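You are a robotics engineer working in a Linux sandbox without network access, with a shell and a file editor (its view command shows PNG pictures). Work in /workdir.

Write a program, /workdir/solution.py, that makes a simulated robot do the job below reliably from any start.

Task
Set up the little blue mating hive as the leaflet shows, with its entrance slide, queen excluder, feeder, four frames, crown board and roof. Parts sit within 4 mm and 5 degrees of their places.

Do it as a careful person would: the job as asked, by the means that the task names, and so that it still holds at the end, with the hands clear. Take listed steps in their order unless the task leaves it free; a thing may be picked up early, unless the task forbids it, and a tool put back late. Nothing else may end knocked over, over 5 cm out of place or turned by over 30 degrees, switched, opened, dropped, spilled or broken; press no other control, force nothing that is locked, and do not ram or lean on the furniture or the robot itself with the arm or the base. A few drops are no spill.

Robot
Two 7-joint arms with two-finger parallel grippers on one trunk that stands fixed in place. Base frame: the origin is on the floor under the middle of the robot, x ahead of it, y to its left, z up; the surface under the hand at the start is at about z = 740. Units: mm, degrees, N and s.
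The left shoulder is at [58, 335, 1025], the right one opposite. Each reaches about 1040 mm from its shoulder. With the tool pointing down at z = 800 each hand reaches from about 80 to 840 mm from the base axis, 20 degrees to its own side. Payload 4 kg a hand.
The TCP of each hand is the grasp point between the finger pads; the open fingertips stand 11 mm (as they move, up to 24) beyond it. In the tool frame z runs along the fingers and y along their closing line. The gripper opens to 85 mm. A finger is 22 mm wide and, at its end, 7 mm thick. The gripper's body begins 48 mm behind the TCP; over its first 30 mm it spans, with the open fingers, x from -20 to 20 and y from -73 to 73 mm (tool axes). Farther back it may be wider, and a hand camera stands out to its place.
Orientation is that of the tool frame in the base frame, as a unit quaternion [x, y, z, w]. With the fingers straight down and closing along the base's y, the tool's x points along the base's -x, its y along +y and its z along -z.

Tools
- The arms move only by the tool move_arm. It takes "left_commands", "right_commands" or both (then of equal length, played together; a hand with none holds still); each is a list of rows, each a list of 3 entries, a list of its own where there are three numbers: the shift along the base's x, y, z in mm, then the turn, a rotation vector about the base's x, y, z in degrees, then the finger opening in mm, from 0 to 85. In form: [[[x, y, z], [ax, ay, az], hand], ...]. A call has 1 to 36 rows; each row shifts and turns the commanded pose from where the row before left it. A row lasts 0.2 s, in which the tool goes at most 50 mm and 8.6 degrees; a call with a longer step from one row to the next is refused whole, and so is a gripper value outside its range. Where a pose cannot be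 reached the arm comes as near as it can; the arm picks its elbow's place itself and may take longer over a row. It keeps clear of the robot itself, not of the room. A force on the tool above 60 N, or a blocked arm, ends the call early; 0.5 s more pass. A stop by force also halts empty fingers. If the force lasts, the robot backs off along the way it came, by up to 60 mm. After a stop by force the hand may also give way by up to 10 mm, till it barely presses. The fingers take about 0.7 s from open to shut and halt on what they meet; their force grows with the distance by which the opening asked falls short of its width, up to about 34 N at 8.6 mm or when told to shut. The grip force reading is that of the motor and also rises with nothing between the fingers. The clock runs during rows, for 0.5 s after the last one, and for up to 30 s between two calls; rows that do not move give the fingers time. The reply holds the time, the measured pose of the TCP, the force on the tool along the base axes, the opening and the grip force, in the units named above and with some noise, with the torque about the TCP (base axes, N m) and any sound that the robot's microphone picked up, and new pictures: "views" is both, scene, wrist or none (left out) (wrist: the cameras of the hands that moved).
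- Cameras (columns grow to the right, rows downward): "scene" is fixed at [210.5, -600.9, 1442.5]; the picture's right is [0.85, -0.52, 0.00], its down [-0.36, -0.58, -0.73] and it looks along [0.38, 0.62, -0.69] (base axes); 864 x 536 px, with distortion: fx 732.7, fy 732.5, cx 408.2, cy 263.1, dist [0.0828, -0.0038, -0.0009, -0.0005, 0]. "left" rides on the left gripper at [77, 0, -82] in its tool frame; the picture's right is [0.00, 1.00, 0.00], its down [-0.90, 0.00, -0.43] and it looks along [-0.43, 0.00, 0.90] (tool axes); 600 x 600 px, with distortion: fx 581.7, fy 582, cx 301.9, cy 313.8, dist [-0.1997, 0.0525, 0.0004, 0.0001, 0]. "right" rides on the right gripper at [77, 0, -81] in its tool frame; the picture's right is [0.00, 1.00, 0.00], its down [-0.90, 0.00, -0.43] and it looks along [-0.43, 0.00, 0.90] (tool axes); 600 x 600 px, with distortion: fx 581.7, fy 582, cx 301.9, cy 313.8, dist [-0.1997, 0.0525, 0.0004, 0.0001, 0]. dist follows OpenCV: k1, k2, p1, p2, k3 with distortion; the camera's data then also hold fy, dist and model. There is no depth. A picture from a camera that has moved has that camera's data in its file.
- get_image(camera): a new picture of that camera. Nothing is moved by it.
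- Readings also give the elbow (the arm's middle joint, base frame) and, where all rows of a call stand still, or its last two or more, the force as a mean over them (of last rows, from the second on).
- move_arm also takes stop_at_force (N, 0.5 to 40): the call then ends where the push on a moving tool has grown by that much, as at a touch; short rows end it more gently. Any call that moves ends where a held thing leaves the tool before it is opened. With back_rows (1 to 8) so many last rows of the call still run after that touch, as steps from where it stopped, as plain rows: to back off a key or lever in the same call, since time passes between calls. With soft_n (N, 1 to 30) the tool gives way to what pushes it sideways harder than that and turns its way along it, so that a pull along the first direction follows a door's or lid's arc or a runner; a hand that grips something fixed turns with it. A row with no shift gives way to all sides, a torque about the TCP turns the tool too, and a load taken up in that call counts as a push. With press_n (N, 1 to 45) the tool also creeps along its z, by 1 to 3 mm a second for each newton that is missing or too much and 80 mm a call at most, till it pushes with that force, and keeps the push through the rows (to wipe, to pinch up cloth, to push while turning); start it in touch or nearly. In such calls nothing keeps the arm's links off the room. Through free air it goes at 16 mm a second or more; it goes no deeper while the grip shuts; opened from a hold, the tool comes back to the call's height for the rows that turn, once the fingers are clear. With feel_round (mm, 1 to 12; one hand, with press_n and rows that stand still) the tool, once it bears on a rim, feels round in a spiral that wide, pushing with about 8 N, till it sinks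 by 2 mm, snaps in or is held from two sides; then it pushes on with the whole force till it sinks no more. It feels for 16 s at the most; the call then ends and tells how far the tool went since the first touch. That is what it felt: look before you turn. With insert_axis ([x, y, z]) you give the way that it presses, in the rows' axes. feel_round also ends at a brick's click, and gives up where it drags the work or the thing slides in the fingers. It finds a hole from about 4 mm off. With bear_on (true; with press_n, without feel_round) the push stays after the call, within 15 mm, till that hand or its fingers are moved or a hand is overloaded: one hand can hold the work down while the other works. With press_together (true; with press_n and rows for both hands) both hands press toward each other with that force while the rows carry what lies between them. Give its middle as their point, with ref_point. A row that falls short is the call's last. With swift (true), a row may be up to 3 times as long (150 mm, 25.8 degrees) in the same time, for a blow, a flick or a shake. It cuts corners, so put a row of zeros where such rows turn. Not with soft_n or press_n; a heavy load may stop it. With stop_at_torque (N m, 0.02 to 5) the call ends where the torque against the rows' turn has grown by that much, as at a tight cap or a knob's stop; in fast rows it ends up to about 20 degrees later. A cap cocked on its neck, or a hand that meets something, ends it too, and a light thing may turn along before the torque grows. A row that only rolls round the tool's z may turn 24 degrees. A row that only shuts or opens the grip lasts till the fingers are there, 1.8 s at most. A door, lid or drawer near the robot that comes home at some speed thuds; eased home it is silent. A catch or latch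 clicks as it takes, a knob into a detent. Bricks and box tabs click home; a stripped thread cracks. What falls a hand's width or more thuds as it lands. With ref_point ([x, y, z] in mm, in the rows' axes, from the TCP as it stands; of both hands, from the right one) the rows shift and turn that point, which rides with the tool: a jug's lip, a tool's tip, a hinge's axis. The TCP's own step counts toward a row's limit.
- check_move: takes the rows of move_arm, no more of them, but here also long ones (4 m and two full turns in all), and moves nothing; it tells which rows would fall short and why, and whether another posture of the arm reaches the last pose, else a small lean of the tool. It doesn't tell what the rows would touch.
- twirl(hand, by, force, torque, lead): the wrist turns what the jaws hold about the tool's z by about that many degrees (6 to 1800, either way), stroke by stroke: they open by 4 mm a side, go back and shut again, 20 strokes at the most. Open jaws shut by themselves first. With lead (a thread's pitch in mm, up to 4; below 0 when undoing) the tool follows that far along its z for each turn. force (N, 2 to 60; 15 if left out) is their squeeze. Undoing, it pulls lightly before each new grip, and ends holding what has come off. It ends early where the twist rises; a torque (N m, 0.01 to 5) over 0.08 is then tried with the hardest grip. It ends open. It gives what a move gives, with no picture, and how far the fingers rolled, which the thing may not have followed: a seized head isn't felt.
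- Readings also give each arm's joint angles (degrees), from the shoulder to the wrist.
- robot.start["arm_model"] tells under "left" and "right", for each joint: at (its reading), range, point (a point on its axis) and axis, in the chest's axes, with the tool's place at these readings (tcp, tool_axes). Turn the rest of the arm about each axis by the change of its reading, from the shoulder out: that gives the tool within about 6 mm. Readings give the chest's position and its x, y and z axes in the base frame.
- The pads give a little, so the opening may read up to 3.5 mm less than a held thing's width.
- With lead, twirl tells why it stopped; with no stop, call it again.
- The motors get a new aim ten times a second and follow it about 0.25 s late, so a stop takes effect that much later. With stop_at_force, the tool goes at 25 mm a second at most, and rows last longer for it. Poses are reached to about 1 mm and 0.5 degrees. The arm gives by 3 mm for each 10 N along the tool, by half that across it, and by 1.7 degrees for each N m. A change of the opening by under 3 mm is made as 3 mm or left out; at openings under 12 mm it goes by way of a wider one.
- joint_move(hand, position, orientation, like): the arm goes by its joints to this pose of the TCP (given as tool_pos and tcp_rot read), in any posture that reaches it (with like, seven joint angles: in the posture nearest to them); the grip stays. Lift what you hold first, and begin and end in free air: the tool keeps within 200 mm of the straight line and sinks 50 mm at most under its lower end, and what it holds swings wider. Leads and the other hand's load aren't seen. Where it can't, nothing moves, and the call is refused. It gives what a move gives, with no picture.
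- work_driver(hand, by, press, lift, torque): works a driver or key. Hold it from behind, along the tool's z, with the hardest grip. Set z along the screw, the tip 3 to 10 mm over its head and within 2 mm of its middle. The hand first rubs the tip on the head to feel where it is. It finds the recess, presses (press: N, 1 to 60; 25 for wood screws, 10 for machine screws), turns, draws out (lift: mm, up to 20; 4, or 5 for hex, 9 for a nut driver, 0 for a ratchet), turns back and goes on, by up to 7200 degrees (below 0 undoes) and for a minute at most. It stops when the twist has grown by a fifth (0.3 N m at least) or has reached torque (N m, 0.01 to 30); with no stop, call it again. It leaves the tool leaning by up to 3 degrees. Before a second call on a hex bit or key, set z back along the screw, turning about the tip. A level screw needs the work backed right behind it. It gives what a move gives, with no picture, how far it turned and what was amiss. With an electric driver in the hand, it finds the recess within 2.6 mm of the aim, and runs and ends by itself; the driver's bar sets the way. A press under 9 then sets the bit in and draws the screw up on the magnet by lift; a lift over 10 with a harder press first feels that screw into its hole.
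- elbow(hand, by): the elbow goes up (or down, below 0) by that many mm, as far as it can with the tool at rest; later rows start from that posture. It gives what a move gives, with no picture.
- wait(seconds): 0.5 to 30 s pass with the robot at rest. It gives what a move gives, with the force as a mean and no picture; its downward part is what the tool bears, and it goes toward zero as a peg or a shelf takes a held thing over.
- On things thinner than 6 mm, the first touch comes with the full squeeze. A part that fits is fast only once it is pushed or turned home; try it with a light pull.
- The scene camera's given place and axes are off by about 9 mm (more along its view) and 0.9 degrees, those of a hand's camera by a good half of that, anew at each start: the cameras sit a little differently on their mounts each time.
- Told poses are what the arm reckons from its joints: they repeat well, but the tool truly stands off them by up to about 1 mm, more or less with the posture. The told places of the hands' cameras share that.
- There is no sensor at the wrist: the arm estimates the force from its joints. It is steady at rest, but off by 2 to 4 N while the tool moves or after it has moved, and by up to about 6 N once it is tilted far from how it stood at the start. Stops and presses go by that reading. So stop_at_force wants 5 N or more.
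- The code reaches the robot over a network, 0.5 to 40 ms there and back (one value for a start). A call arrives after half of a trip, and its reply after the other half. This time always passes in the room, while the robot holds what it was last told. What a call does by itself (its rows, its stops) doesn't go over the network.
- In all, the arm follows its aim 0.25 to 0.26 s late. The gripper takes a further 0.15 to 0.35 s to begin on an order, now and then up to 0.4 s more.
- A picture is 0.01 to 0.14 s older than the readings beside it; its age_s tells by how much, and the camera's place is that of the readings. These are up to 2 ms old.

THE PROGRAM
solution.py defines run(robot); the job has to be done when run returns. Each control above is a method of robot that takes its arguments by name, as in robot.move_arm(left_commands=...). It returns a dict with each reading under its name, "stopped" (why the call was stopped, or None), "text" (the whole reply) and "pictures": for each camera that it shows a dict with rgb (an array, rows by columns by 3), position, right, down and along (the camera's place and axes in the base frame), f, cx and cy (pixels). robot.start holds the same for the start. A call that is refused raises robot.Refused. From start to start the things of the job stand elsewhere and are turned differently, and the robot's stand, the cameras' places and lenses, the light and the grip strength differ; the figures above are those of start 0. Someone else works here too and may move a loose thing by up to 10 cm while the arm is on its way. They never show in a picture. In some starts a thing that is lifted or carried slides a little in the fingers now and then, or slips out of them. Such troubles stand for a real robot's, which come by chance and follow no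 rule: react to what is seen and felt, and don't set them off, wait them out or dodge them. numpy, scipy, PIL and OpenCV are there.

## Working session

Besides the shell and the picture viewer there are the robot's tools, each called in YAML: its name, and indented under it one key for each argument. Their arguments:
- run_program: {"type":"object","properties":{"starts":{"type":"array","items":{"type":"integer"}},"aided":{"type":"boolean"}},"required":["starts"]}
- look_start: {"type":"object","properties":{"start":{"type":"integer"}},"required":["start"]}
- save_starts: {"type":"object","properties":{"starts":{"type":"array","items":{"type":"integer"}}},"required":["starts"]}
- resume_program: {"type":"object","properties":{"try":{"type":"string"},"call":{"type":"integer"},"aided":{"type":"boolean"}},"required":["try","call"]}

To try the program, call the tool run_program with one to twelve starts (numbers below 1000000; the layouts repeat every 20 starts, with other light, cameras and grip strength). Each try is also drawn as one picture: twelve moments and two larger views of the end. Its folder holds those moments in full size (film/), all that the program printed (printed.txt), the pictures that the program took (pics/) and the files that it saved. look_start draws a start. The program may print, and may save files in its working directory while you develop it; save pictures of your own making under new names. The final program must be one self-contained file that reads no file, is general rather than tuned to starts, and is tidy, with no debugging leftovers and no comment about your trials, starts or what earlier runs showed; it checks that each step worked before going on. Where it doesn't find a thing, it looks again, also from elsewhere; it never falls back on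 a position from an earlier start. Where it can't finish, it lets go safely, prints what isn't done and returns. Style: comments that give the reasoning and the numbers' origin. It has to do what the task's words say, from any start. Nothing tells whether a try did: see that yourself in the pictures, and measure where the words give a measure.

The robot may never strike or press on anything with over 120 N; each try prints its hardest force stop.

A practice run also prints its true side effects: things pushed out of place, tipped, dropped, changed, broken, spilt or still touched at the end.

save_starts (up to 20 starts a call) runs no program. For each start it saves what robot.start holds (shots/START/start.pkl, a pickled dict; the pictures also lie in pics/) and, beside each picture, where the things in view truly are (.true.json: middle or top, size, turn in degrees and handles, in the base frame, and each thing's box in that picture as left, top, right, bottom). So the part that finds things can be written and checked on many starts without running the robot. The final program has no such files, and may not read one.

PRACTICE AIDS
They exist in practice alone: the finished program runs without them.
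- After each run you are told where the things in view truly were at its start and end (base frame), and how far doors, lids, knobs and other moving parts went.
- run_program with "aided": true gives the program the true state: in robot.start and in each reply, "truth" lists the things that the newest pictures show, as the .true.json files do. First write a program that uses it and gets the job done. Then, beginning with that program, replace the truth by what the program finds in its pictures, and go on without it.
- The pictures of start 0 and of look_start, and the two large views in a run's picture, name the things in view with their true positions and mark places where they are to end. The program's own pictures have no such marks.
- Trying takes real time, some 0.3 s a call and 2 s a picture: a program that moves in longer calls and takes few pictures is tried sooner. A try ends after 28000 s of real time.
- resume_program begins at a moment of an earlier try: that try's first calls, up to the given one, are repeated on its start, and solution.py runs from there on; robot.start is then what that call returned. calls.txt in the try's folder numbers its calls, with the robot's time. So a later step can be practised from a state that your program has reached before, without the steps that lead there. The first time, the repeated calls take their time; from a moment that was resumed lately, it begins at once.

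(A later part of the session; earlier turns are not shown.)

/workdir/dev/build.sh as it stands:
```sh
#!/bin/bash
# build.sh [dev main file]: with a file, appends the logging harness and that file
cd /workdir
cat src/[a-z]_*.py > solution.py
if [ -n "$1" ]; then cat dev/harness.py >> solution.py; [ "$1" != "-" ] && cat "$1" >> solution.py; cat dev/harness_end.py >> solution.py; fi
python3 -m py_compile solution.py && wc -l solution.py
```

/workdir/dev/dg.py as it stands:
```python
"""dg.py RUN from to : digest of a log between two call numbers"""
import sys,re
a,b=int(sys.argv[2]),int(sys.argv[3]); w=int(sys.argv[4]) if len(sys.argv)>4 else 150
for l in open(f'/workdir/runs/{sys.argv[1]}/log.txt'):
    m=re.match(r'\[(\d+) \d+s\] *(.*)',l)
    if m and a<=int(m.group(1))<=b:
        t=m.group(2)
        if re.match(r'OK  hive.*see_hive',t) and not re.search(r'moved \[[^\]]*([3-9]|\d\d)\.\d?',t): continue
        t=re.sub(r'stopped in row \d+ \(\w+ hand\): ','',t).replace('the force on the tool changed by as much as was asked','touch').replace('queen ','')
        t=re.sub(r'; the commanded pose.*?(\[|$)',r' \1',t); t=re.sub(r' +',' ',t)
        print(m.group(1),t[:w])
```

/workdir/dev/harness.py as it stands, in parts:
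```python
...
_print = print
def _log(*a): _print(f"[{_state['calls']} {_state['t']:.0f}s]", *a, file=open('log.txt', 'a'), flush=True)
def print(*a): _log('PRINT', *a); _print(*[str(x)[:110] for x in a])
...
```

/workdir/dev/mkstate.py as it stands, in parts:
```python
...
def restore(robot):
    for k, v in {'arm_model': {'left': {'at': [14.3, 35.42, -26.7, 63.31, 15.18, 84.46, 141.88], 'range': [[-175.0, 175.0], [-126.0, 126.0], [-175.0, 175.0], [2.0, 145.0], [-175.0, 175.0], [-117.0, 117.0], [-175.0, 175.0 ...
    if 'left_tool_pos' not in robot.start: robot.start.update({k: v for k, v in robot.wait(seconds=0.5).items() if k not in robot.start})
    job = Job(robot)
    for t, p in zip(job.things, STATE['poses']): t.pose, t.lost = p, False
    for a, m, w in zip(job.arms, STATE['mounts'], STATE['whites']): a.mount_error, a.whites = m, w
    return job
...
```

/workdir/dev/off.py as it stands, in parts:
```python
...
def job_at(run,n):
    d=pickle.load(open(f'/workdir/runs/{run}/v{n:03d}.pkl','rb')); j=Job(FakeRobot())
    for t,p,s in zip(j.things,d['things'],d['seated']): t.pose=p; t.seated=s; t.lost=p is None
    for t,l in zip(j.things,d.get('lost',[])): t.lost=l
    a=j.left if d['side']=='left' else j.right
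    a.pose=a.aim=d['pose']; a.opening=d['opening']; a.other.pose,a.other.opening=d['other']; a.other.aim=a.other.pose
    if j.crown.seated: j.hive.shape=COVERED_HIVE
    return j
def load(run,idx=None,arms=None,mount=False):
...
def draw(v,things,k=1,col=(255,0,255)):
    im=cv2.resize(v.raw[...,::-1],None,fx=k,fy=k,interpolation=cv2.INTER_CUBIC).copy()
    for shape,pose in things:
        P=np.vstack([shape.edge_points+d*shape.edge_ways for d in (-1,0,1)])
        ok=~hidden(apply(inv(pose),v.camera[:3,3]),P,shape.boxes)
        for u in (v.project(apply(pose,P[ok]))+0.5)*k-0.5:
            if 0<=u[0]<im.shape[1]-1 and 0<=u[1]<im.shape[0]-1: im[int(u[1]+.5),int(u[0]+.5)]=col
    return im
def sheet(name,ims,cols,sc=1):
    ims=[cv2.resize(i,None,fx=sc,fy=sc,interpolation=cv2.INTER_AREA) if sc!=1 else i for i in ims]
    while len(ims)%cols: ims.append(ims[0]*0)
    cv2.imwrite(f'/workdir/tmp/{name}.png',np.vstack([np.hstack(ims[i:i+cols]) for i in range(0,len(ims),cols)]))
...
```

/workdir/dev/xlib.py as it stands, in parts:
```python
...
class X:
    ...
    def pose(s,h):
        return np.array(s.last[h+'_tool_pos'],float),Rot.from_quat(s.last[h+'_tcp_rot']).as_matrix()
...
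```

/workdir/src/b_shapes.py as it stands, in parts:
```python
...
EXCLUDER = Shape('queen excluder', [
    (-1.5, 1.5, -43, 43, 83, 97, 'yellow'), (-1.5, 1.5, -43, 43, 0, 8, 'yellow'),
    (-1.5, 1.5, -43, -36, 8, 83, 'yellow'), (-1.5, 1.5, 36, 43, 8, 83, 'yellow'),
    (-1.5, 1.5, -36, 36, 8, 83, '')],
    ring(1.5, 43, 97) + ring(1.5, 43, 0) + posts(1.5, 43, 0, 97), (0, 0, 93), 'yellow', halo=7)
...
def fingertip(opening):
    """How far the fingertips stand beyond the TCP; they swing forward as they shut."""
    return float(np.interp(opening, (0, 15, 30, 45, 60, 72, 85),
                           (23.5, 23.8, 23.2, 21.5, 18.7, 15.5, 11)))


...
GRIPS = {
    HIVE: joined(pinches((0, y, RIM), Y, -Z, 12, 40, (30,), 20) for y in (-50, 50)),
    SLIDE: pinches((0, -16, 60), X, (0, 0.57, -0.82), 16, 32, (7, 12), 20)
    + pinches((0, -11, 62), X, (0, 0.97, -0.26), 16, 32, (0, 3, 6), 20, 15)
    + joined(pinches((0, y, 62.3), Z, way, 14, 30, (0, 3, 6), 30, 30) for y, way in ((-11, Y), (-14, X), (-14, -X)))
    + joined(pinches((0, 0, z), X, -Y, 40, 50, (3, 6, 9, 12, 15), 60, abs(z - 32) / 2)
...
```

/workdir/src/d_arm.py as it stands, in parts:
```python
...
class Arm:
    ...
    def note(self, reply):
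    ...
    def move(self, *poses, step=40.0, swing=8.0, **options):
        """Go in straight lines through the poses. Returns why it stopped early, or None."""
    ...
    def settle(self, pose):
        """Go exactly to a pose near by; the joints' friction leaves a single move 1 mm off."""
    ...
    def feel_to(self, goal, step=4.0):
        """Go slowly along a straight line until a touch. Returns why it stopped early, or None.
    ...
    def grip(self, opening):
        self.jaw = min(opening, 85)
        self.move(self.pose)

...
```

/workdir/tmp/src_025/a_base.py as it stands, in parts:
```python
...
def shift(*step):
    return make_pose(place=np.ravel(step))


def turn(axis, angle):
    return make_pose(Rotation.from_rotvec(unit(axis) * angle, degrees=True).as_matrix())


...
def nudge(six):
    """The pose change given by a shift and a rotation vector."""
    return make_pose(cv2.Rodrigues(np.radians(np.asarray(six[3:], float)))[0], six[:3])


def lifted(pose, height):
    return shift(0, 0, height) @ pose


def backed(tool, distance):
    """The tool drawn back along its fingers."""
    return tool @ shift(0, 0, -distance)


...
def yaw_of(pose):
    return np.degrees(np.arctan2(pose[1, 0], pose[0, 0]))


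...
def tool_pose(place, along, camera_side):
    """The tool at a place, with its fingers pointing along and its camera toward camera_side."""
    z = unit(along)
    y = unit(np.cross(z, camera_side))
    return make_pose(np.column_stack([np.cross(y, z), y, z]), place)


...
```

```bash
cd /workdir && for d in runs/017_* runs/018_* runs/019_* runs/020_* runs/021_* runs/022_* runs/026_*; do if grep -q "choose_grip queen excluder.*w86" $d/log.txt; then echo "== $d"; grep -E "excluder|SHORT|STOP|PRINT|choose_push" $d/log.txt | grep -vE "(OK|no) +queen|find queen" | awk '/w86/{f=1} f' | cut -c1-175 | head -24; fi; done
```

```text
== runs/021_start15
[146 359s] choose_grip queen excluder left grip[154] w86 at [12.2  0.  78. ] z[-1.0, 0.0, 0.0] lean 0 0.8cpu
[161 388s] SHORT left [ 1.  -0.7 13.4] [69.4, 57.1, 10.6, 66.1, -10.5, 57.3, -71.2] (array([ 64.5,  58.2,   0. ,  65.9,  -0.1,  55.9, -77.5]), np.float64(43.93795209752987)) [
[163 392s] SHORT left [ -1.7   0.7 -15.5] [69.5, 54.2, 10.8, 65.4, -10.0, 60.8, -71.5] (array([ 64.4,  53.2,   0. ,  63.9,  -0. ,  62.5, -77.8]), np.float64(45.869695658599184
[163 392s] PRINT Trying again: the grip on the queen excluder failed: the fingers hold 0.0 mm
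[184 445s] check_seat queen excluder SEATED=False [] 6.8cpu
[184 445s] choose_grip queen excluder left grip[155] w86 at [12.2  0.  78. ] z[-1.0, 0.0, 0.0] lean 0 0.8cpu
[196 472s] shut_on queen excluder opening 86.1 F[-1.6 -0.3  4.5] 0.0cpu
[210 493s] shut_on queen excluder opening 3.2 F[0.4 0.  2.5] 0.0cpu
[210 493s] let_go queen excluder over seat 64.7 F [-1.  -5.6  0.4]
[227 526s] let_go queen excluder over seat 0.1 F [-1.7 -0.5  7. ]
[232 530s] check_seat queen excluder SEATED=True [(array([ 0.1, -1.4,  0.4]), array([-0.1, -0.1, -0.2]))] 2.4cpu
[245 552s] PRINT Trying again: the right arm was stopped: the held thing left the tool (forced)
[283 610s] PRINT Trying again: the right arm was stopped: the held thing left the tool (forced)
[309 656s] STOP right stopped in row 5 (right hand): the force on the tool changed by as much as was asked; the commanded pose now lies on the row's line, as far along as t [-
[309 656s] PRINT The frame did not go home: stopped in row 5 (right hand): the force on the tool changed by as much as was asked; the commanded pose now lies on the row's line
[327 682s] STOP right stopped in row 5 (right hand): the force on the tool changed by as much as was asked; the commanded pose now lies on the row's line, as far along as t [ 
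[327 682s] PRINT The frame did not go home: stopped in row 5 (right hand): the force on the tool changed by as much as was asked; the commanded pose now lies on the row's line
[417 796s] STOP right stopped in row 4 (right hand): the force on the tool changed by as much as was asked; the commanded pose now lies on the row's line, as far along as t [ 
[513 924s] PRINT The hive is set up.
== runs/021_start18
[140 364s] choose_grip queen excluder right grip[146] w86 at [12.2  0.  48. ] z[-1.0, 0.0, 0.0] lean 0 0.7cpu
[153 383s] shut_on queen excluder opening 86.0 F[ 0.3 -0.4  4.7] 0.0cpu
[170 420s] shut_on queen excluder opening 3.1 F[1.  0.  0.9] 0.0cpu
[170 420s] let_go queen excluder over seat 80.9 F [ 1.  -0.2 -0.2]
[200 519s] PRINT Trying again: the queen excluder was not seen in the hand
[205 532s] PRINT Trying again: the queen excluder was not seen in the hand
[208 551s] SHORT left [3.1 2.1 3.8] [54.0, 43.5, 3.5, 78.7, -2.8, 58.0, 74.9] (array([52.7, 43.9,  0. , 78.8,  0.1, 57.6, 72.3]), np.float64(45.562240486047386)) ['recover', '
[208 551s] PRINT Trying again: the left arm was stopped: it fell short
[209 556s] SHORT left [-2.8 -1.7 -4.2] [55.0, 37.6, 4.5, 70.3, -2.7, 72.5, 74.5] (array([52.2, 37.4,  0. , 69.8, -0.1, 73. , 72.7]), np.float64(44.03864161817367)) ['run', 'se
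[213 563s] PRINT Trying again: the queen excluder was not seen in the hand
[217 574s] PRINT Trying again: the left arm cannot reach the seat of the queen excluder
[222 595s] let_go queen excluder over seat 8.7 F [0.3 0.5 0.4]
[246 681s] check_seat queen excluder SEATED=False [] 38.1cpu
[246 681s] choose_grip queen excluder left grip[136] w86 at [-12.2   0.   48. ] z[1.0, 0.0, 0.0] lean 0 0.5cpu
[260 716s] STOP left stopped in row 1 (left hand): the held thing left the tool; the commanded pose is now the measured one [-1.9  1.4 -0.5] ['shut_on', 'grip', '_move']
[262 719s] PRINT Trying again: the grip on the queen excluder failed: the fingers hold 0.0 mm
[275 756s] check_seat queen excluder SEATED=False [] 6.3cpu
[275 756s] choose_grip queen excluder left grip[138] w86 at [-12.2   0.   33. ] z[1.0, 0.0, 0.0] lean 0 0.5cpu
[289 786s] shut_on queen excluder opening 86.0 F[-1.5  1.3  0.1] 0.0cpu
[303 812s] shut_on queen excluder opening 3.1 F[ 0.7  0.1 -0.2] 0.0cpu
[303 812s] let_go queen excluder over seat 134.6 F [-1.  -1.1  0.3]
[322 847s] let_go queen excluder over seat 0.5 F [-0.7 -1.4  4.4]
[327 850s] check_seat queen excluder SEATED=False [(array([0.1, 4.3, 0.6]), array([ 0. , -0.6,  0.3]))] 3.9cpu
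[327 850s] choose_grip queen excluder right grip[15] w3 at [ 0.   0.  90.6] z[0.0, 0.0, -1.0] lean 1 0.0cpu
== runs/021_start5
[326 747s] choose_grip queen excluder right grip[153] w86 at [12.2  0.  18. ] z[-1.0, 0.0, 0.0] lean 7 0.7cpu
[340 773s] SHORT right [ 3.   1.3 12.3] [10.2, 55.4, -22.4, 76.7, 30.0, 56.0, 137.5] (array([ 21.9,  53.7,   0. ,  78.1,   8.3,  50.4, 152.1]), np.float64(22.926148515810183))
[342 777s] SHORT right [ -4.2  -4.1 -16.2] [10.4, 52.3, -23.6, 75.7, 29.0, 60.5, 137.9] (array([ 22.6,  49. ,   0. ,  74.3,   7.2,  59.1, 153. ]), np.float64(21.97811988492515
[342 777s] PRINT Trying again: the grip on the queen excluder failed: the fingers hold 50.5 mm
[360 821s] check_seat queen excluder SEATED=False [] 4.0cpu
[360 821s] choose_push None 0.0cpu
[360 821s] choose_grip queen excluder right grip[153] w86 at [12.2  0.  18. ] z[-1.0, 0.0, 0.0] lean 7 0.7cpu
[374 847s] shut_on queen excluder opening 86.1 F[-0.5  0.6  2.5] 0.0cpu
[389 876s] shut_on queen excluder opening 2.7 F[-0.3  1.1  2.1] 0.0cpu
[389 876s] let_go queen excluder over seat 185.3 F [-0.2  0.8 -0.7]
[407 913s] let_go queen excluder over seat 0.3 F [-2.7  0.1  4.3]
[412 917s] check_seat queen excluder SEATED=True [(array([ 0.2, -2.9,  0.8]), array([-0.1,  0.2, -0.1]))] 0.2cpu
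[441 969s] STOP right stopped in row 6 (right hand): the force on the tool changed by as much as was asked; the commanded pose now lies on the row's line, as far along as t [ 
[441 969s] PRINT The feeder did not go home: stopped in row 6 (right hand): the force on the tool changed by as much as was asked; the commanded pose now lies on the row's lin
[537 1114s] PRINT Trying again: the right arm was stopped: the held thing left the tool (forced)
[565 1210s] PRINT Trying again: the right arm was stopped: the held thing left the tool (forced)
[614 1339s] PRINT Trying again: the frame was not seen in the hand
[619 1361s] STOP left stopped in row 5 (left hand): the force on the tool changed by as much as was asked; the commanded pose now lies on the row's line, as far along as th [-
[700 1595s] PRINT Trying again: the left arm cannot reach the seat of the frame
[707 1623s] PRINT Trying again: the frame was not seen in the hand
[713 1641s] PRINT Trying again: the frame was not seen in the hand
[806 1890s] STOP right stopped in row 4 (right hand): the force on the tool changed by as much as was asked; the commanded pose now lies on the row's line, as far along as t [
[827 1922s] STOP right stopped in row 6 (right hand): the force on the tool changed by as much as was asked; the commanded pose now lies on the row's line, as far along as t [
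[827 1922s] PRINT The frame did not go home: stopped in row 6 (right hand): the force on the tool changed by as much as was asked; the commanded pose now lies on the row's lin
== runs/021_start6
[146 360s] choose_grip queen excluder right grip[141] w86 at [-12.2   0.   63. ] z[1.0, 0.0, 0.0] lean 0 0.7cpu
[159 379s] shut_on queen excluder opening 85.9 F[ 0.  -0.3  5.4] 0.0cpu
[174 408s] shut_on queen excluder opening 3.1 F[ 0.   1.6 -0.1] 0.0cpu
[174 408s] let_go queen excluder over seat 66.7 F [ 0.8 -1.   0.7]
[190 434s] let_go queen excluder over seat -0.7 F [-0.5  1.7  3.4]
[195 437s] check_seat queen excluder SEATED=True [(array([-1.6,  0.6, -0.4]), array([ 0. ,  0.9, -0.1]))] 2.4cpu
[220 489s] PRINT Trying again: the feeder has slipped out
[280 598s] PRINT Trying again: the right arm was stopped: the held thing left the tool (forced)
[336 771s] STOP right stopped in row 4 (right hand): the force on the tool changed by as much as was asked; the commanded pose now lies on the row's line, as far along as t [ 
[467 953s] PRINT The hive is set up.
== runs/026_start16
[155 388s] choose_grip queen excluder left grip[136] w86 at [-12.2   0.   48. ] z[1.0, 0.0, 0.0] lean 0 0.8cpu
[170 418s] shut_on queen excluder opening 86.1 F[-1.2  1.7  6. ] 0.0cpu
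[172 422s] STOP left stopped in row 3 (left hand): the held thing left the tool; the commanded pose is now the measured one [ 0.3 -0.2 -1.1] ['go', 'travel', '_move']
[172 422s] PRINT Trying again: the left arm was stopped: stopped in row 3 (left hand): the held thing left the tool; the commanded pose is now the measured one
== runs/026_start2
[186 467s] choose_grip queen excluder left grip[136] w86 at [-12.2   0.   48. ] z[1.0, 0.0, 0.0] lean 0 0.6cpu
[201 498s] SHORT left [ 3.6 -0.4 11.7] [32.4, 54.9, -32.3, 84.7, 34.7, 49.4, 111.2] (array([ 50.9,  51.1,   0. ,  85.3,   0.4,  43.4, 136.4]), np.float64(31.38634049023925)) [
[203 502s] SHORT left [ -4.   -0.5 -16. ] [32.1, 51.8, -34.1, 83.1, 32.6, 54.9, 112.2] (array([ 50.3,  44.9,   0. ,  83.7,  -0.1,  50.5, 136.8]), np.float64(38.18555995671966)
[203 502s] PRINT Trying again: the grip on the queen excluder failed: the fingers hold 47.3 mm
[217 545s] check_seat queen excluder SEATED=False [] 5.3cpu
[217 545s] choose_push right [ 405.7 -128.9  768.9] -> [ 391.5 -114.8  768.9] 0.1cpu
[224 556s] STOP right stopped in row 4 (right hand): the force on the tool changed by as much as was asked; the commanded pose now lies on the row's line, as far along as t [1
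[239 590s] choose_grip queen excluder left grip[136] w86 at [-12.2   0.   48. ] z[1.0, 0.0, 0.0] lean 0 0.5cpu
[254 622s] SHORT left [3.4 1.9 9.7] [34.6, 56.3, -33.4, 82.1, 35.7, 50.7, 104.8] (array([ 53.4,  52.2,   0. ,  82.3,   0.2,  44.8, 129.9]), np.float64(32.776021577383325)) ['_
[255 626s] SHORT left [1.  2.2 4.8] [34.2, 55.8, -33.7, 82.3, 35.3, 51.0, 104.9] (array([ 52.6,  50.9,   0. ,  83.2,  -0.8,  44.4, 131.2]), np.float64(32.35967322062422)) ['_s
[256 627s] SHORT left [ -4.5  -3.2 -16. ] [34.9, 53.5, -35.0, 79.9, 33.7, 56.9, 106.0] (array([ 52.3,  45.7,   0. ,  81.9,  -0.8,  50.8, 131.1]), np.float64(38.84983363770502)
[256 627s] PRINT Trying again: the grip on the queen excluder failed: the fingers hold 50.9 mm
[271 694s] check_seat queen excluder SEATED=False [] 31.5cpu
[271 694s] choose_push right [ 393.5 -156.3  769. ] -> [ 393.5 -126.3  769. ] 0.3cpu
[279 712s] STOP right stopped in row 4 (right hand): the force on the tool changed by as much as was asked; the commanded pose now lies on the row's line, as far along as t [3
[295 743s] choose_push None 0.1cpu
[295 743s] choose_push right [ 393.4 -128.2  768.9] -> [393.4 -68.2 768.9] 0.1cpu
[303 760s] STOP right stopped in row 4 (right hand): the force on the tool changed by as much as was asked; the commanded pose now lies on the row's line, as far along as t [ 
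[319 796s] choose_grip queen excluder left grip[136] w86 at [-12.2   0.   48. ] z[1.0, 0.0, 0.0] lean 0 0.6cpu
[334 824s] shut_on queen excluder opening 85.9 F[-1.5 -3.9  3.5] 0.0cpu
[336 828s] STOP left stopped in row 7 (left hand): the held thing left the tool; the commanded pose is now the measured one [-0.9 -3.6  0.8] ['go', 'travel', '_move']
[336 828s] PRINT Trying again: the left arm was stopped: stopped in row 7 (left hand): the held thing left the tool; the commanded pose is now the measured onegrep: runs/018_start9/log.txt: No such file or directory
```

```bash
cd /workdir && for d in runs/021_start15 runs/021_start18 runs/021_start5 runs/021_start6 runs/026_start16 runs/026_start2; do echo "== $d"; grep -A3 -E "wedge_on" $d/moves.txt | grep -v "^ *err" | sed -E "s/J\[[^]]*\] //; s/the force on the tool changed.*//" | cut -c1-170 | awk '/wedge_on., .move|wedge_on., ._move|grip|take/ || /stopped/'; done
```

```text
== runs/021_start15
160 t386.3 left [ 325.8 -228.1  760.6] dJ11 F[-0.9 -1.   3.6] open 85.6 jaw 85 ['shut_on', 'wedge_on', '_move']  
161 t388.0 left [ 326.8 -228.8  774. ] dJ11 F[-3.7  8.4 23.1] open 0.0 jaw 0 ['shut_on', 'grip', '_move']  
195 t470.7 left [ 328.6 -239.1  758.9] dJ12 F[-1.6 -1.2  2.9] open 86.1 jaw 85 ['shut_on', 'wedge_on', '_move']  
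196 t471.8 left [ 328.1 -237.9  759.4] dJ12 F[-1.6 -0.3  4.5] open 86.1 jaw 0 ['shut_on', 'grip', '_move']  
== runs/021_start18
152 t382.0 right [ 396.5 -283.2  759.4] dJ5 F[-0.2 -1.9  5. ] open 86.0 jaw 85 ['shut_on', 'wedge_on', '_move']  
153 t383.1 right [ 396.5 -282.9  759.9] dJ5 F[ 0.3 -0.4  4.7] open 86.0 jaw 0 ['shut_on', 'grip', '_move']  
154 t384.4 right [ 396.3 -282.9  787.8] dJ3 F[-0.9 -0.9  0. ] open 86.0 jaw 0 ['fetch', 'take', '_move']  
259 t712.9 left [382.6 -54.8 752.3] dJ3 F[1.5 0.3 0.3] open 85.2 jaw 85 ['shut_on', 'wedge_on', '_move']  
260 t715.5 left [382.1 -56.9 767.1] dJ2 F[-1.9  1.4 -0.5] open 0.0 jaw 0 ['shut_on', 'grip', '_move'] stopped in row 1 (left hand): the held thing left the tool; the comm
288 t784.5 left [400.3 -48.7 751.6] dJ3 F[-1.3  0.7  0.5] open 86.0 jaw 85 ['shut_on', 'wedge_on', '_move']  
289 t785.6 left [400.5 -49.  751.9] dJ3 F[-1.5  1.3  0.1] open 86.0 jaw 0 ['shut_on', 'grip', '_move']  
290 t787.1 left [400.  -48.8 781.6] dJ3 F[-0.3  0.6 -1.7] open 86.0 jaw 0 ['fetch', 'take', '_move']  
== runs/021_start5
339 t771.8 right [ 594.8 -151.5  756.5] dJ22 F[ 1.  -0.9  1.8] open 85.3 jaw 85 ['shut_on', 'wedge_on', '_move']  
340 t773.4 right [ 597.8 -150.2  768.8] dJ22 F[ 0.2 -0.9 19.8] open 50.5 jaw 0 ['shut_on', 'grip', '_move']  
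341 t776.1 right [ 598.6 -148.2  771.8] dJ23 F[ 1.1 -1.2 -2. ] open 85.3 jaw 85 ['shut_on', 'grip', '_move']  
373 t846.3 right [ 595.2 -152.1  756.6] dJ37 F[0.  0.7 1.9] open 86.1 jaw 85 ['shut_on', 'wedge_on', '_move']  
374 t847.4 right [ 595.3 -152.1  757.1] dJ37 F[-0.5  0.6  2.5] open 86.1 jaw 0 ['shut_on', 'grip', '_move']  
375 t848.8 right [ 594.9 -153.3  785.3] dJ39 F[ 0.3  0.2 -0.4] open 86.1 jaw 0 ['fetch', 'take', '_move']  
== runs/021_start6
158 t378.1 right [ 384.3 -301.8  759.4] dJ6 F[-0.7 -0.6  3.5] open 85.9 jaw 85 ['shut_on', 'wedge_on', '_move']  
159 t379.2 right [ 384.3 -301.5  759.6] dJ6 F[ 0.  -0.3  5.4] open 85.9 jaw 0 ['shut_on', 'grip', '_move']  
160 t380.5 right [ 384.1 -301.7  788.5] dJ5 F[ 0.6  0.4 -1.2] open 85.9 jaw 0 ['fetch', 'take', '_move']  
== runs/026_start16
169 t417.2 left [288.5 -56.5 751.3] dJ20 F[-0.4  0.2  3.3] open 86.1 jaw 85 ['shut_on', 'wedge_on', '_move']  
170 t418.4 left [287.5 -55.9 751.7] dJ20 F[-1.2  1.7  6. ] open 86.1 jaw 0 ['shut_on', 'grip', '_move']  
== runs/026_start2
200 t495.5 left [405.4 -92.6 751.7] dJ35 F[-0.5 -0.8  1.6] open 85.7 jaw 85 ['shut_on', 'wedge_on', '_move']  
201 t497.6 left [409.  -93.  763.4] dJ35 F[ 0.5  6.7 22. ] open 47.3 jaw 0 ['shut_on', 'grip', '_move']  
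253 t620.0 left [ 394.9 -119.7  752.6] dJ36 F[ 0.5 -3.   3.3] open 85.7 jaw 85 ['shut_on', 'wedge_on', '_move']  
254 t622.1 left [ 398.3 -117.8  762.3] dJ37 F[-0.3  7.6 19.4] open 50.9 jaw 0 ['shut_on', 'grip', '_move']  
333 t823.2 left [396.  -77.6 751.2] dJ36 F[-1.3 -4.8  3.9] open 85.7 jaw 85 ['shut_on', 'wedge_on', '_move']  
334 t824.3 left [396.3 -77.2 751.5] dJ36 F[-1.5 -3.9  3.5] open 85.9 jaw 0 ['shut_on', 'grip', '_move']  
335 t825.8 left [396.5 -77.1 780.8] dJ34 F[ 0.2 -2.4 -0.1] open 85.9 jaw 0 ['fetch', 'take', '_move']  
```

```bash
cd /workdir && cat dev/mkstate.py; ls dev; grep -n "" runs/026_start2/calls.txt | sed -n '183,204p' | cut -c1-140; ls runs/026_start2 | grep -v "^v" ; cat dev/m_wedge.py 2>/dev/null
```

```text
import pickle,sys,base64
print("STATE = pickle.loads(__import__('base64').b64decode(%r))" % base64.b64encode(open(sys.argv[1],'rb').read()))
print('''
def restore(robot):
    for k, v in {'arm_model': {'left': {'at': [14.3, 35.42, -26.7, 63.31, 15.18, 84.46, 141.88], 'range': [[-175.0, 175.0], [-126.0, 126.0], [-175.0, 175.0], [2.0, 145.0], [-175.0, 175.0], [-117.0, 117.0], [-175.0, 175.0]], 'point': [[60.0, 330.0, -128.4], [61.3, 335.2, 0.0], [181.1, 311.3, 171.4], [295.5, 276.2, 344.5], [455.2, 143.3, 326.1], [538.0, 78.1, 315.9], [537.9, 78.0, 148.4]], 'axis': [[0.0, 0.0, -1.0], [0.247, 0.969, 0.0], [0.5616, -0.1432, 0.8149], [0.5755, 0.7752, -0.2604], [0.7834, -0.614, -0.0965], [0.6169, 0.7871, 0.0002], [0.0001, 0.0001, -1.0]], 'slides': [False, False, False, False, False, False, False], 'tcp': [538.0, 78.0, 6.4], 'tool_axes': [[-1.0, -0.0005, -0.0001], [-0.0005, 1.0, 0.0001], [0.0001, 0.0001, -1.0]]}, 'right': {'at': [26.12, 26.36, 58.85, 88.5, -22.9, 77.98, -145.08], 'range': [[-175.0, 175.0], [-126.0, 126.0], [-175.0, 175.0],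 [2.0, 145.0], [-175.0, 175.0], [-117.0, 117.0], [-175.0, 175.0]], 'point': [[60.0, -330.0, -128.4], [62.4, -334.8, 0.0], [149.1, -299.4, 188.5], [235.9, -253.2, 374.6], [406.2, -364.6, 329.2], [491.4, -423.7, 307.3], [491.8, -423.6, 139.9]], 'axis': [[0.0, 0.0, 1.0], [-0.4402, 0.8979, 0.0], [-0.3987, -0.1955, -0.896], [0.4608, 0.802, -0.38], [-0.8031, 0.559, 0.2062], [0.5714, 0.8206, 0.0007], [-0.0021, 0.0006, 1.0]], 'slides': [False, False, False, False, False, False, False], 'tcp': [492.1, -423.7, -2.2], 'tool_axes': [[-1.0, -0.0012, -0.0021], [-0.0012, 1.0, -0.0006], [0.0021, -0.0006, -1.0]]}}, 'chest position': [0.1, 0.0, 1024.7]}.items(): robot.start.setdefault(k, v)
    if 'left_tool_pos' not in robot.start: robot.start.update({k: v for k, v in robot.wait(seconds=0.5).items() if k not in robot.start})
    job = Job(robot)
    for t, p in zip(job.things, STATE['poses']): t.pose, t.lost = p, False
    for a, m, w in zip(job.arms, STATE['mounts'], STATE['whites']): a.mount_error, a.whites = m, w
    return job
''')
__pycache__
build.sh
cases.py
dg.py
ed.py
ev.py
g0.py
g1.py
g2.py
g3.py
g4.py
harness.py
harness_end.py
m_drop.py
m_excl.py
m_excl2.py
m_survey.py
mkstate.py
off.py
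sh.py
sheet.py
t1.py
t10.py
t11.py
t12.py
t13.py
t14.py
t15.py
t16.py
t17.py
t18.py
t19.py
t2.py
t20.py
t21.py
t22.py
t23.py
t24.py
t3.py
t30.py
t31.py
t4.py
t40.py
t41.py
t42.py
t42x.py
t43.py
t44.py
t45.py
t46.py
t47.py
t48.py
t49.py
t5.py
t50.py
t51.py
t6.py
t60.py
t61.py
t62.py
t63.py
t7.py
t70.py
t8.py
t9.py
tr.py
xlib.py
183:183 460.8 s move_arm
184:184 460.9 s get_image
185:185 467.2 s move_arm
186:186 467.2 s get_image
187:187 472.3 s move_arm
188:188 480.8 s move_arm
189:189 481.9 s move_arm
190:190 483.4 s move_arm
191:191 483.5 s get_image
192:192 484.2 s move_arm
193:193 485.0 s move_arm
194:194 485.7 s move_arm
195:195 486.6 s move_arm
196:196 487.5 s move_arm
197:197 488.8 s move_arm
198:198 489.7 s move_arm
199:199 491.0 s move_arm
200:200 495.5 s move_arm
201:201 497.6 s move_arm
202:202 500.3 s move_arm
203:203 501.6 s move_arm
204:204 509.4 s move_arm
calls.txt
film
film.png
log.txt
moves.txt
pics
printed.txt
solution.py
```

```bash
cd /workdir && cat dev/m_excl2.py | cut -c1-220; python3 dev/dg.py 026_start2 180 203 200; sed -n '/^191 /,/^204 /p;/^192 /,/^204 /p' runs/026_start2/moves.txt | cut -c1-200 | head -30; python3 - <<'EOF'
import pickle,glob
for f in sorted(glob.glob('/workdir/runs/026_start2/v0[4-7]*.pkl')):
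    d=pickle.load(open(f,'rb'))
    if 'last_look' in d['where']:
        T=d['truth']; T=[x for c in (T.values() if isinstance(T,dict) else [T]) for x in (c['things'] if isinstance(c,dict) else c) if 'excl' in x['name']]
        print(f,d['side'],T)
EOF
```

```text
STATE = pickle.loads(__import__('base64').b64decode(b'gASV8QwAAAAAAAB9lCiMBXBvc2VzlF2UKIwWbnVtcHkuX2NvcmUubXVsdGlhcnJheZSMDF9yZWNvbnN0cnVjdJSTlIwFbnVtcHmUjAduZGFycmF5lJOUSwCFlEMBYpSHlFKUKEsBSwRLBIaUaAaMBWR0eXBllJOUjAJmOJ

def restore(robot):
    for k, v in {'arm_model': {'left': {'at': [14.3, 35.42, -26.7, 63.31, 15.18, 84.46, 141.88], 'range': [[-175.0, 175.0], [-126.0, 126.0], [-175.0, 175.0], [2.0, 145.0], [-175.0, 175.0], [-117.0, 117.0], [-175.0, 175.0
    if 'left_tool_pos' not in robot.start: robot.start.update({k: v for k, v in robot.wait(seconds=0.5).items() if k not in robot.start})
    job = Job(robot)
    for t, p in zip(job.things, STATE['poses']): t.pose, t.lost = p, False
    for a, m, w in zip(job.arms, STATE['mounts'], STATE['whites']): a.mount_error, a.whites = m, w
    return job

def _run(robot):
    job = restore(robot); arm = job.right
    def say(w): print(w, arm.pose[:3,3], 'F', arm.force, 'open', arm.opening)
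    b = job.fittings_board.pose
    for part, way in ((job.excluder, (0, 45, 0)), (job.slide, (-60, 10, 0)), (job.slide, (-10, -20, 0))):
        c = apply(part.pose, part.shape.skin.mean(0)); hand = hand_shape(0)
        cands = []
        for h in range(0, 360, 30):
            tool = tool_pose(c, -Z, turn(Z, h)[:3, 0])
            up = next(u for u in range(0, 200) if clearance(hand, lifted(tool, u), [(part.shape, part.pose)]) > 0 and u > 20)
            tool = lifted(tool, up)
            cands.append((min(job.room(tool, 0, part), 10) + min(arm.spare(tool), 30) / 10, tool))
        tool = max(cands, key=lambda c: c[0])[1]
        arm.grip(0); job.go(arm, backed(tool, 50))
        print(arm.feel_to(backed(tool, -4), step=5)); say('touch')
        before = apply(part.pose, part.shape.middle); p0 = part.pose
        print(arm.move(shift(way) @ arm.pose, step=5, press_n=6)); say('dragged')
        arm.move(backed(arm.pose, 50), step=12)
        part.pose = shift(way) @ part.pose
        job.find(part)
        print(part.name, 'asked', way, 'moved', apply(part.pose, part.shape.middle) - before, rotation_vector(part.pose @ inv(p0)))
186 OK excluder (452.5 -97.7 741.8 y84.4 l90.0) 0.94/0.91 moved [-0.1 1. -0. ] [-0. 0.1 0.1] v48 confirm
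186 check_seat excluder SEATED=False [] 43.2cpu
186 meeting (432.0 -310.7 850.3 y-93.7 l37.7) grip[15] w3 at [ 0. 0. 90.6] z[0.0, 0.0, -1.0] 0.3cpu
186 choose_grip excluder left grip[136] w86 at [-12.2 0. 48. ] z[1.0, 0.0, 0.0] lean 0 0.6cpu
191 OK excluder (453.4 -96.8 741.8 y0.1 l90.3) 0.94/0.98 moved [-0. -1. -0.8] [-0.5 0.3 0.1] v49 last_look
201 SHORT left [ 3.6 -0.4 11.7] [32.4, 54.9, -32.3, 84.7, 34.7, 49.4, 111.2] (array([ 50.9, 51.1, 0. , 85.3, 0.4, 43.4, 136.4]), np.float64(31.38634049023925)) ['_shut_on', 'g', 'shut_on', 'grip']
203 SHORT left [ -4. -0.5 -16. ] [32.1, 51.8, -34.1, 83.1, 32.6, 54.9, 112.2] (array([ 50.3, 44.9, 0. , 83.7, -0.1, 50.5, 136.8]), np.float64(38.18555995671966)) ['pick', '_shut_on', 'g', 'shut_on']
203 PRINT Trying again: the grip on the excluder failed: the fingers hold 47.3 mm
203 find excluder
192 t484.2 left [405.9 -90.  803.7] J[32, 51, -34, 83, 32, 55, 113] dJ34 F[-0.8 -3.1  0.5] open 85.2 jaw 85 ['shut_on', 'settle', '_move']  
      err [ 0.5  0.6 -0. ] 0.2deg
193 t485.0 left [405.4 -90.7 803.5] J[32, 52, -34, 83, 32, 55, 113] dJ34 F[-0.1 -1.9 -0.1] open 85.2 jaw 85 ['shut_on', 'settle', '_move']  
194 t485.7 left [405.4 -90.7 803.7] J[32, 52, -34, 83, 32, 55, 113] dJ34 F[-0.2 -2.  -0.1] open 85.2 jaw 85 ['shut_on', 'settle', '_move']  
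195 t486.6 left [405.5 -90.  785.2] J[33, 53, -33, 84, 34, 53, 112] dJ33 F[-0.5 -0.8  0.2] open 85.2 jaw 85 ['g', 'shut_on', '_move']  
      err [-0.   0.6 -0.5] 0.3deg
196 t487.5 left [406.1 -89.7 781.7] J[32, 53, -33, 85, 34, 52, 112] dJ34 F[ 0.3 -1.6 -0.1] open 85.2 jaw 85 ['wedge_on', 'feel_to', '_move']  
      err [ 0.5 -0.4  0.4] 0.4deg
197 t488.8 left [405.7 -86.4 766.3] J[30, 54, -34, 88, 34, 46, 112] dJ39 F[-0.1 -1.5  1.8] open 85.2 jaw 85 ['wedge_on', 'feel_to', '_move']  
198 t489.7 left [406.2 -87.7 762.2] J[30, 54, -34, 88, 34, 45, 112] dJ39 F[ 0.  -1.4  1. ] open 85.2 jaw 85 ['wedge_on', 'feel_to', '_move']  
      err [ 0.3 -1.2 -0.1] 0.1deg
199 t491.0 left [405.9 -87.1 754.6] J[30, 54, -33, 89, 35, 44, 111] dJ39 F[ 0.2 -0.3  1. ] open 85.2 jaw 85 ['wedge_on', 'feel_to', '_move']  
200 t495.5 left [405.4 -92.6 751.7] J[34, 56, -32, 84, 35, 50, 111] dJ35 F[-0.5 -0.8  1.6] open 85.7 jaw 85 ['shut_on', 'wedge_on', '_move']  
      err [0.1 0.9 0.7] 0.1deg
201 t497.6 left [409.  -93.  763.4] J[32, 55, -32, 85, 35, 49, 111] dJ35 F[ 0.5  6.7 22. ] open 47.3 jaw 0 ['shut_on', 'grip', '_move']  
      err [ 3.6 -0.4 11.7] 1.2deg
202 t500.3 left [409.6 -92.3 767.1] J[32, 55, -32, 84, 34, 50, 111] dJ35 F[1.5 0.4 0.8] open 85.2 jaw 85 ['shut_on', 'grip', '_move']  
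      err [0.6 0.7 3.7] 0.5deg
203 t501.6 left [405.1 -92.2 801.1] J[32, 52, -34, 83, 33, 55, 112] dJ34 F[ 0.1 -1.5  0.6] open 85.2 jaw 85 ['g', 'shut_on', '_move']  
      err [ -4.   -0.5 -16. ] 0.7deg
204 t509.4 left [ 400.9  416.2 1032.5] J[-13, 9, 2, 100, 0, 74, 35] dJ2 F[ 0.2 -2.4 -0.8] open 85.2 jaw 85 ['rest', 'travel', '_move']  
/workdir/runs/026_start2/v049.pkl left [{'name': 'queen excluder', 'centre': [405.0, -91.0, 741.0], 'size': [3.0, 86.0, 97.0], 'yaw': 26.0, 'tilt': 90, 'foot_top_z': [740.0, 743.0]}]
/workdir/runs/026_start2/v056.pkl right [{'name': 'queen excluder', 'centre': [407.0, -129.0, 741.0], 'size': [3.0, 86.0, 97.0], 'yaw': -4.0, 'tilt': 90, 'foot_top_z': [740.0, 743.0]}]
/workdir/runs/026_start2/v063.pkl left [{'name': 'queen excluder', 'centre': [394.0, -116.0, 741.0], 'size': [3.0, 86.0, 97.0], 'yaw': -4.0, 'tilt': 90, 'foot_top_z': [740.0, 743.0]}]
/workdir/runs/026_start2/v070.pkl right [{'name': 'queen excluder', 'centre': [395.0, -156.0, 741.0], 'size': [3.0, 86.0, 97.0], 'yaw': 2.0, 'tilt': 90, 'foot_top_z': [740.0, 743.0]}]
/workdir/runs/026_start2/v077.pkl right [{'name': 'queen excluder', 'centre': [395.0, -128.0, 741.0], 'size': [3.0, 86.0, 97.0], 'yaw': 2.0, 'tilt': 90, 'foot_top_z': [740.0, 743.0]}]
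```

```bash
cd /workdir && python3 - <<'EOF'
import pickle
d=pickle.load(open('runs/026_start2/v049.pkl','rb'))
pickle.dump(dict(poses=d['things'],mounts=[d['mount'],d['mount']],whites=[d['whites'],d['whites']]),open('tmp/st_w.pkl','wb'))
EOF
python3 dev/mkstate.py tmp/st_w.pkl > dev/m_wedge.py && cat >> dev/m_wedge.py <<'EOF'
def _truth(robot, name):
    T = robot.get_image(camera='left')['truth']
    T = [x for c in (T.values() if isinstance(T, dict) else [T]) for x in (c['things'] if isinstance(c, dict) else c) if name in x['name']]
    return T[0] if T else None
def _run(robot):
    job = restore(robot); arm = job.left; rng = np.random.default_rng(1)
    base = job.excluder.pose @ GRIPS[EXCLUDER][136].tool
    tip = shift(0, 42.5, fingertip(85)); yaw0 = None
    def mom():
        r = robot.wait(seconds=0.5); arm.note(r)
        return f"op {arm.opening} Fz {arm.force[2]} M {np.round(arm.pose[:3,:3].T @ r['left_moment'], 2).tolist()} z {arm.pose[2,3]:.1f}"
    arm.jaw = 85
    for k in range(14):
        t = _truth(robot, 'excluder')
        if t is None or t['tilt'] < 80: _print('gone', t); break
        yaw0 = t['yaw'] if yaw0 is None else yaw0
        dy = (t['yaw'] - 26 + 90) % 180 - 90
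        tool = tool_pose((t['centre'][0], t['centre'][1], 743 + 11 - 0.3), -Z, turn(Z, yaw_of(base) + dy)[:3, 0])
        err = np.r_[rng.uniform(-1, 1, 3) * (2, 1.2, 1), rng.uniform(-1, 1, 3) * (1.2, 0.5, 1.5)] * (k > 0)
        tool = tool @ nudge(err)
        def at(aside, down, roll=0): return tool @ shift(0, aside, down) @ tip @ turn(X, roll) @ inv(tip)
        arm.move(backed(tool, 32), step=10); arm.settle(backed(tool, 32))
        arm.feel_to(at(3, -10, 4)); arm.feel_to(at(3, 2.2, 4), step=2)
        arm.move(at(3, 2.2, 4), at(-3, 2.2, 4), at(-3, 2.2), at(-3, 9), step=1.5, swing=1)
        out = f'{k} {t["centre"]} {t["yaw"]} err {err} pressed: {mom()}'
        if k % 2 == 0 and arm.opening > 85.5:
            arm.grip(0); out += f' | shut {mom()}'
        arm.move(backed(arm.pose, 6.5), step=1.5); out += f' | eased {mom()}'
        if k % 2 == 1 and arm.opening > 85.5:
            arm.grip(0); out += f' | shut {mom()}'
        arm.move(lifted(arm.pose, 12), step=8)
        p = arm.pose
        arm.move(shift(-30, 0, 0) @ p, shift(30, 0, 0) @ p, p, step=28); arm.note(robot.wait(seconds=12))
        out += f' | held {arm.opening}'
        arm.move(shift(np.r_[(400, -95) - tool[:2, 3], 0]) @ lifted(tool, 3), step=8); arm.grip(85)
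        arm.move(arm.pose @ shift(0, 0, 0) @ turn(X, 8) @ shift(0, -3, -14), backed(arm.pose, 50), step=8)
        _log(out); _print(out[:300])
EOF
dev/build.sh dev/m_wedge.py
```

```text
2151 solution.py
```

resume_program:
  try: "026_start2"
  call: 191
  aided: true

```text
start 2: the program ran to its end; ended at 1042 s after 286 calls; force stops 0; side effects: none; picture: runs/027_start2/film.png
truly, at the start (base frame, mm): mating hive middle [596.0, -29.0, 801.0], turned -95.0 degrees; entrance slide middle [402.0, -334.0, 761.0], turned -56.0 degrees; queen excluder middle [551.0, -422.0, 796.0], turned -91.0 degrees; fondant feeder middle [418.0, -254.0, 796.0], turned -91.0 degrees; foundation frame middle [554.0, -211.0, 792.0], turned -91.0 degrees; foundation frame middle [553.0, -261.0, 792.0], turned -91.0 degrees; foundation frame middle [553.0, -311.0, 792.0], turned -91.0 degrees; foundation frame middle [552.0, -361.0, 792.0], turned -91.0 degrees; crown board middle [396.0, 243.0, 759.0], turned -88.0 degrees; hive roof middle [553.0, 247.0, 781.0], turned -88.0 degrees; mating hive parts board middle [481.0, 245.0, 744.0], turned -88.0 degrees; mating hive fittings board middle [488.0, -315.0, 758.0], turned -91.0 degrees
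truly, at the end (base frame, mm): mating hive middle [524.0, -25.0, 801.0], turned -86.0 degrees; queen excluder middle [403.0, -93.0, 741.0], turned 0.0 degrees; fondant feeder middle [419.0, -258.0, 796.0], turned -90.0 degrees; foundation frame middle [554.0, -214.0, 792.0], turned -90.0 degrees; foundation frame middle [553.0, -264.0, 792.0], turned -90.0 degrees; foundation frame middle [553.0, -314.0, 792.0], turned -90.0 degrees; foundation frame middle [551.0, -364.0, 792.0], turned -90.0 degrees; crown board middle [396.0, 243.0, 759.0], turned -88.0 degrees; hive roof middle [553.0, 247.0, 781.0], turned -88.0 degrees; mating hive fittings board middle [488.0, -319.0, 758.0], turned -90.0 degrees; mating hive parts board middle [481.0, 245.0, 744.0], turned -88.0 degrees; mating hive leaflet middle [814.0, -43.0, 873.0], turned -84.0 degrees
85.7 Fz 7.1 M [-0.32, 0.13, -0.07] z 753.5 | shut op 0.0 Fz 25.7 M [-0.56, 0.33, -0.07] z 766.2 | held 0.0
4 [399.0, -94.0, 741.0] 1.0 err [ 1.8  0.5  0.1 -0.5 -0.3  1.4] pressed: op 85.9 Fz 17.9 M [-0.38, -0.08, -0.14] z 753.0 | shut op 0.0 Fz 37.1 M [-0.02, 0.19, 0.01] z 765.9 | eased op 0.0 Fz 25.2 M [0.0, 0.02, 0.04] z 766.0 | held 0.0
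5 [395.0, -94.0, 741.0] 1.0 err [ 0.1 -0.9  0.2  0.7  0.1  1.3] pressed: op 85.9 Fz 20.6 M [-0.7, 0.06, -0.23] z 752.8 | eased op 85.7 Fz 10.3 M [-0.68, 0.01, -0.21] z 753.1 | shut op 0.0 Fz 30.7 M [-0.39, 0.1, -0.19] z 766.2 | held 0.0
6 [386.0, -108.0, 741.0] 1.0 err [-1.8  0.1 -0.1 -1.1  0.1  1.1] pressed: op 85.9 Fz 17.1 M [-0.39, 0.17, -0.21] z 752.7 | shut op 49.2 Fz 15.1 M [-0.17, -0.04, 0.01] z 751.7 | eased op 6.5 Fz 28.5 M [-0.46, 0.45, -0.07] z 765.9 | held 0.0
7 [398.0, -99.0, 741.0] 2.0 err [ 0.4 -0.6  0.7  0.   0.   0.8] pressed: op 85.9 Fz 19.5 M [-0.47, 0.49, -0.09] z 752.7 | eased op 85.7 Fz 9.0 M [-0.35, 0.47, -0.07] z 753.1 | shut op 0.0 Fz 29.9 M [-0.55, 0.34, -0.18] z 766.2 | held 0.0
8 [393.0, -104.0, 741.0] 2.0 err [-1.4  0.8  0.4  0.7 -0.3  0.9] pressed: op 85.9 Fz 18.9 M [-0.46, 0.01, -0.13] z 753.0 | shut op 0.0 Fz 41.5 M [-0.66, 0.37, -0.11] z 766.0 | eased op 0.0 Fz 29.8 M [-0.62, 0.23, -0.15] z 766.3 | held 0.0
9 [395.0, -102.0, 741.0] 1.0 err [-1.2 -1.   0.7  0.9  0.4 -0.1] pressed: op 86.9 Fz 21.0 M [-0.62, -0.04, -0.17] z 752.1 | eased op 86.9 Fz 9.0 M [-0.56, -0.1, -0.19] z 752.5 | shut op 0.0 Fz 31.2 M [-0.4, -0.03, -0.25] z 765.8 | held 0.0
10 [384.0, -118.0, 741.0] 0.0 err [-0.9 -1.2  0.3  0.5  0.3 -0.7] pressed: op 85.7 Fz 20.1 M [-0.7, 0.05, -0.25] z 753.0 | shut op 37.2 Fz 40.0 M [-0.72, 0.24, 0.02] z 765.1 | eased op 0.0 Fz 27.3 M [-0.65, 0.22, -0.07] z 766.2 | held 0.0
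11 [388.0, -106.0, 741.0] 0.0 err [-1.1  0.3  0.6  1.1 -0.3 -0.1] pressed: op 87.1 Fz 17.7 M [-0.54, -0.09, -0.11] z 752.1 | eased op 86.9 Fz 7.4 M [-0.41, -0.15, -0.04] z 752.5 | shut op 0.0 Fz 31.5 M [-0.58, 0.01, -0.04] z 766.0 | held 0.0
12 [389.0, -114.0, 741.0] 0.0 err [ 1.6 -0.2  0.2 -1.1  0.2  1.3] pressed: op 85.9 Fz 15.8 M [-0.08, -0.18, -0.18] z 752.7 | shut op 5.3 Fz 35.5 M [-0.38, 0.15, -0.14] z 766.5 | eased op 2.9 Fz 25.5 M [-0.38, 0.05, -0.13] z 766.6 | held 0.0
13 [398.0, -103.0, 741.0] 0.0 err [ 1.3  0.9  0.3 -0.6  0.3 -0.9] pressed: op 85.7 Fz 17.3 M [-0.4, -0.03, -0.16] z 753.0 | eased op 85.7 Fz 7.2 M [-0.39, -0.05, -0.18] z 753.3 | shut op 0.0 Fz 26.1 M [-0.36, -0.04, -0.14] z 766.5 | held 0.0
```

```bash
cd /workdir && grep "pressed" runs/027_start2/log.txt | cut -c1-330 | head -5; ls runs/027_start2/pics | head -30
```

```text
[20 522s] 0 [405.0, -91.0, 741.0] 26.0 err [ 0.  0. -0.  0. -0. -0.] pressed: op 85.9 Fz 12.4 M [0.2, -0.11, 0.1] z 751.8 | shut op 61.7 Fz 25.6 M [0.68, -0.02, 0.27] z 759.8 | eased op 15.1 Fz 25.4 M [-0.21, -0.2, -0.11] z 766.4 | held 0.0
[40 562s] 1 [396.0, -133.0, 741.0] -1.0 err [ 1.3 -0.2  0.1 -1.1  0.3  0.1] pressed: op 85.7 Fz 18.8 M [0.46, -0.13, 0.14] z 754.9 | eased op 85.9 Fz 9.6 M [0.12, 0.03, 0.03] z 755.9 | shut op 0.0 Fz 23.6 M [0.08, 0.4, -0.05] z 766.1 | held 0.0
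[60 600s] 2 [410.0, -90.0, 741.0] 0.0 err [-0.7  0.7 -0.4 -0.1 -0.4 -0.3] pressed: op 85.7 Fz 18.0 M [-0.32, 0.27, -0.06] z 753.1 | shut op 33.6 Fz 32.5 M [-0.31, 0.56, 0.04] z 763.6 | eased op 0.0 Fz 24.1 M [-0.4, 0.31, -0.15] z 766.2 | held 0.0
[80 642s] 3 [399.0, -95.0, 741.0] 1.0 err [-1.2 -0.6  0.5 -0.5 -0.   1.4] pressed: op 85.9 Fz 18.1 M [-0.36, 0.21, -0.06] z 753.1 | eased op 85.7 Fz 7.1 M [-0.32, 0.13, -0.07] z 753.5 | shut op 0.0 Fz 25.7 M [-0.56, 0.33, -0.07] z 766.2 | held 0.0
[100 684s] 4 [399.0, -94.0, 741.0] 1.0 err [ 1.8  0.5  0.1 -0.5 -0.3  1.4] pressed: op 85.9 Fz 17.9 M [-0.38, -0.08, -0.14] z 753.0 | shut op 0.0 Fz 37.1 M [-0.02, 0.19, 0.01] z 765.9 | eased op 0.0 Fz 25.2 M [0.0, 0.02, 0.04] z 766.0 | held 0.0
225_left.json
225_left.png
226_left.json
226_left.png
248_left.json
248_left.png
270_left.json
270_left.png
292_left.json
292_left.png
314_left.json
314_left.png
336_left.json
336_left.png
358_left.json
358_left.png
380_left.json
380_left.png
399_left.json
399_left.png
421_left.json
421_left.png
440_left.json
440_left.png
462_left.json
462_left.png
484_left.json
484_left.png
503_left.json
503_left.png
```

```bash
cd /workdir/dev && python3 - <<'EOF'
from off import *
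vs,_=load('026_start2',idx=[49,50],mount=True)
j=job_at('026_start2',50)
a=draw(vs[49],[(EXCLUDER,j.excluder.pose)])
b=cv2.imread('/workdir/runs/027_start2/pics/248_left.png'); c=cv2.imread('/workdir/runs/027_start2/pics/270_left.png')
sheet('a',[a,b,c],3)
EOF
```

```text
(no output)
```

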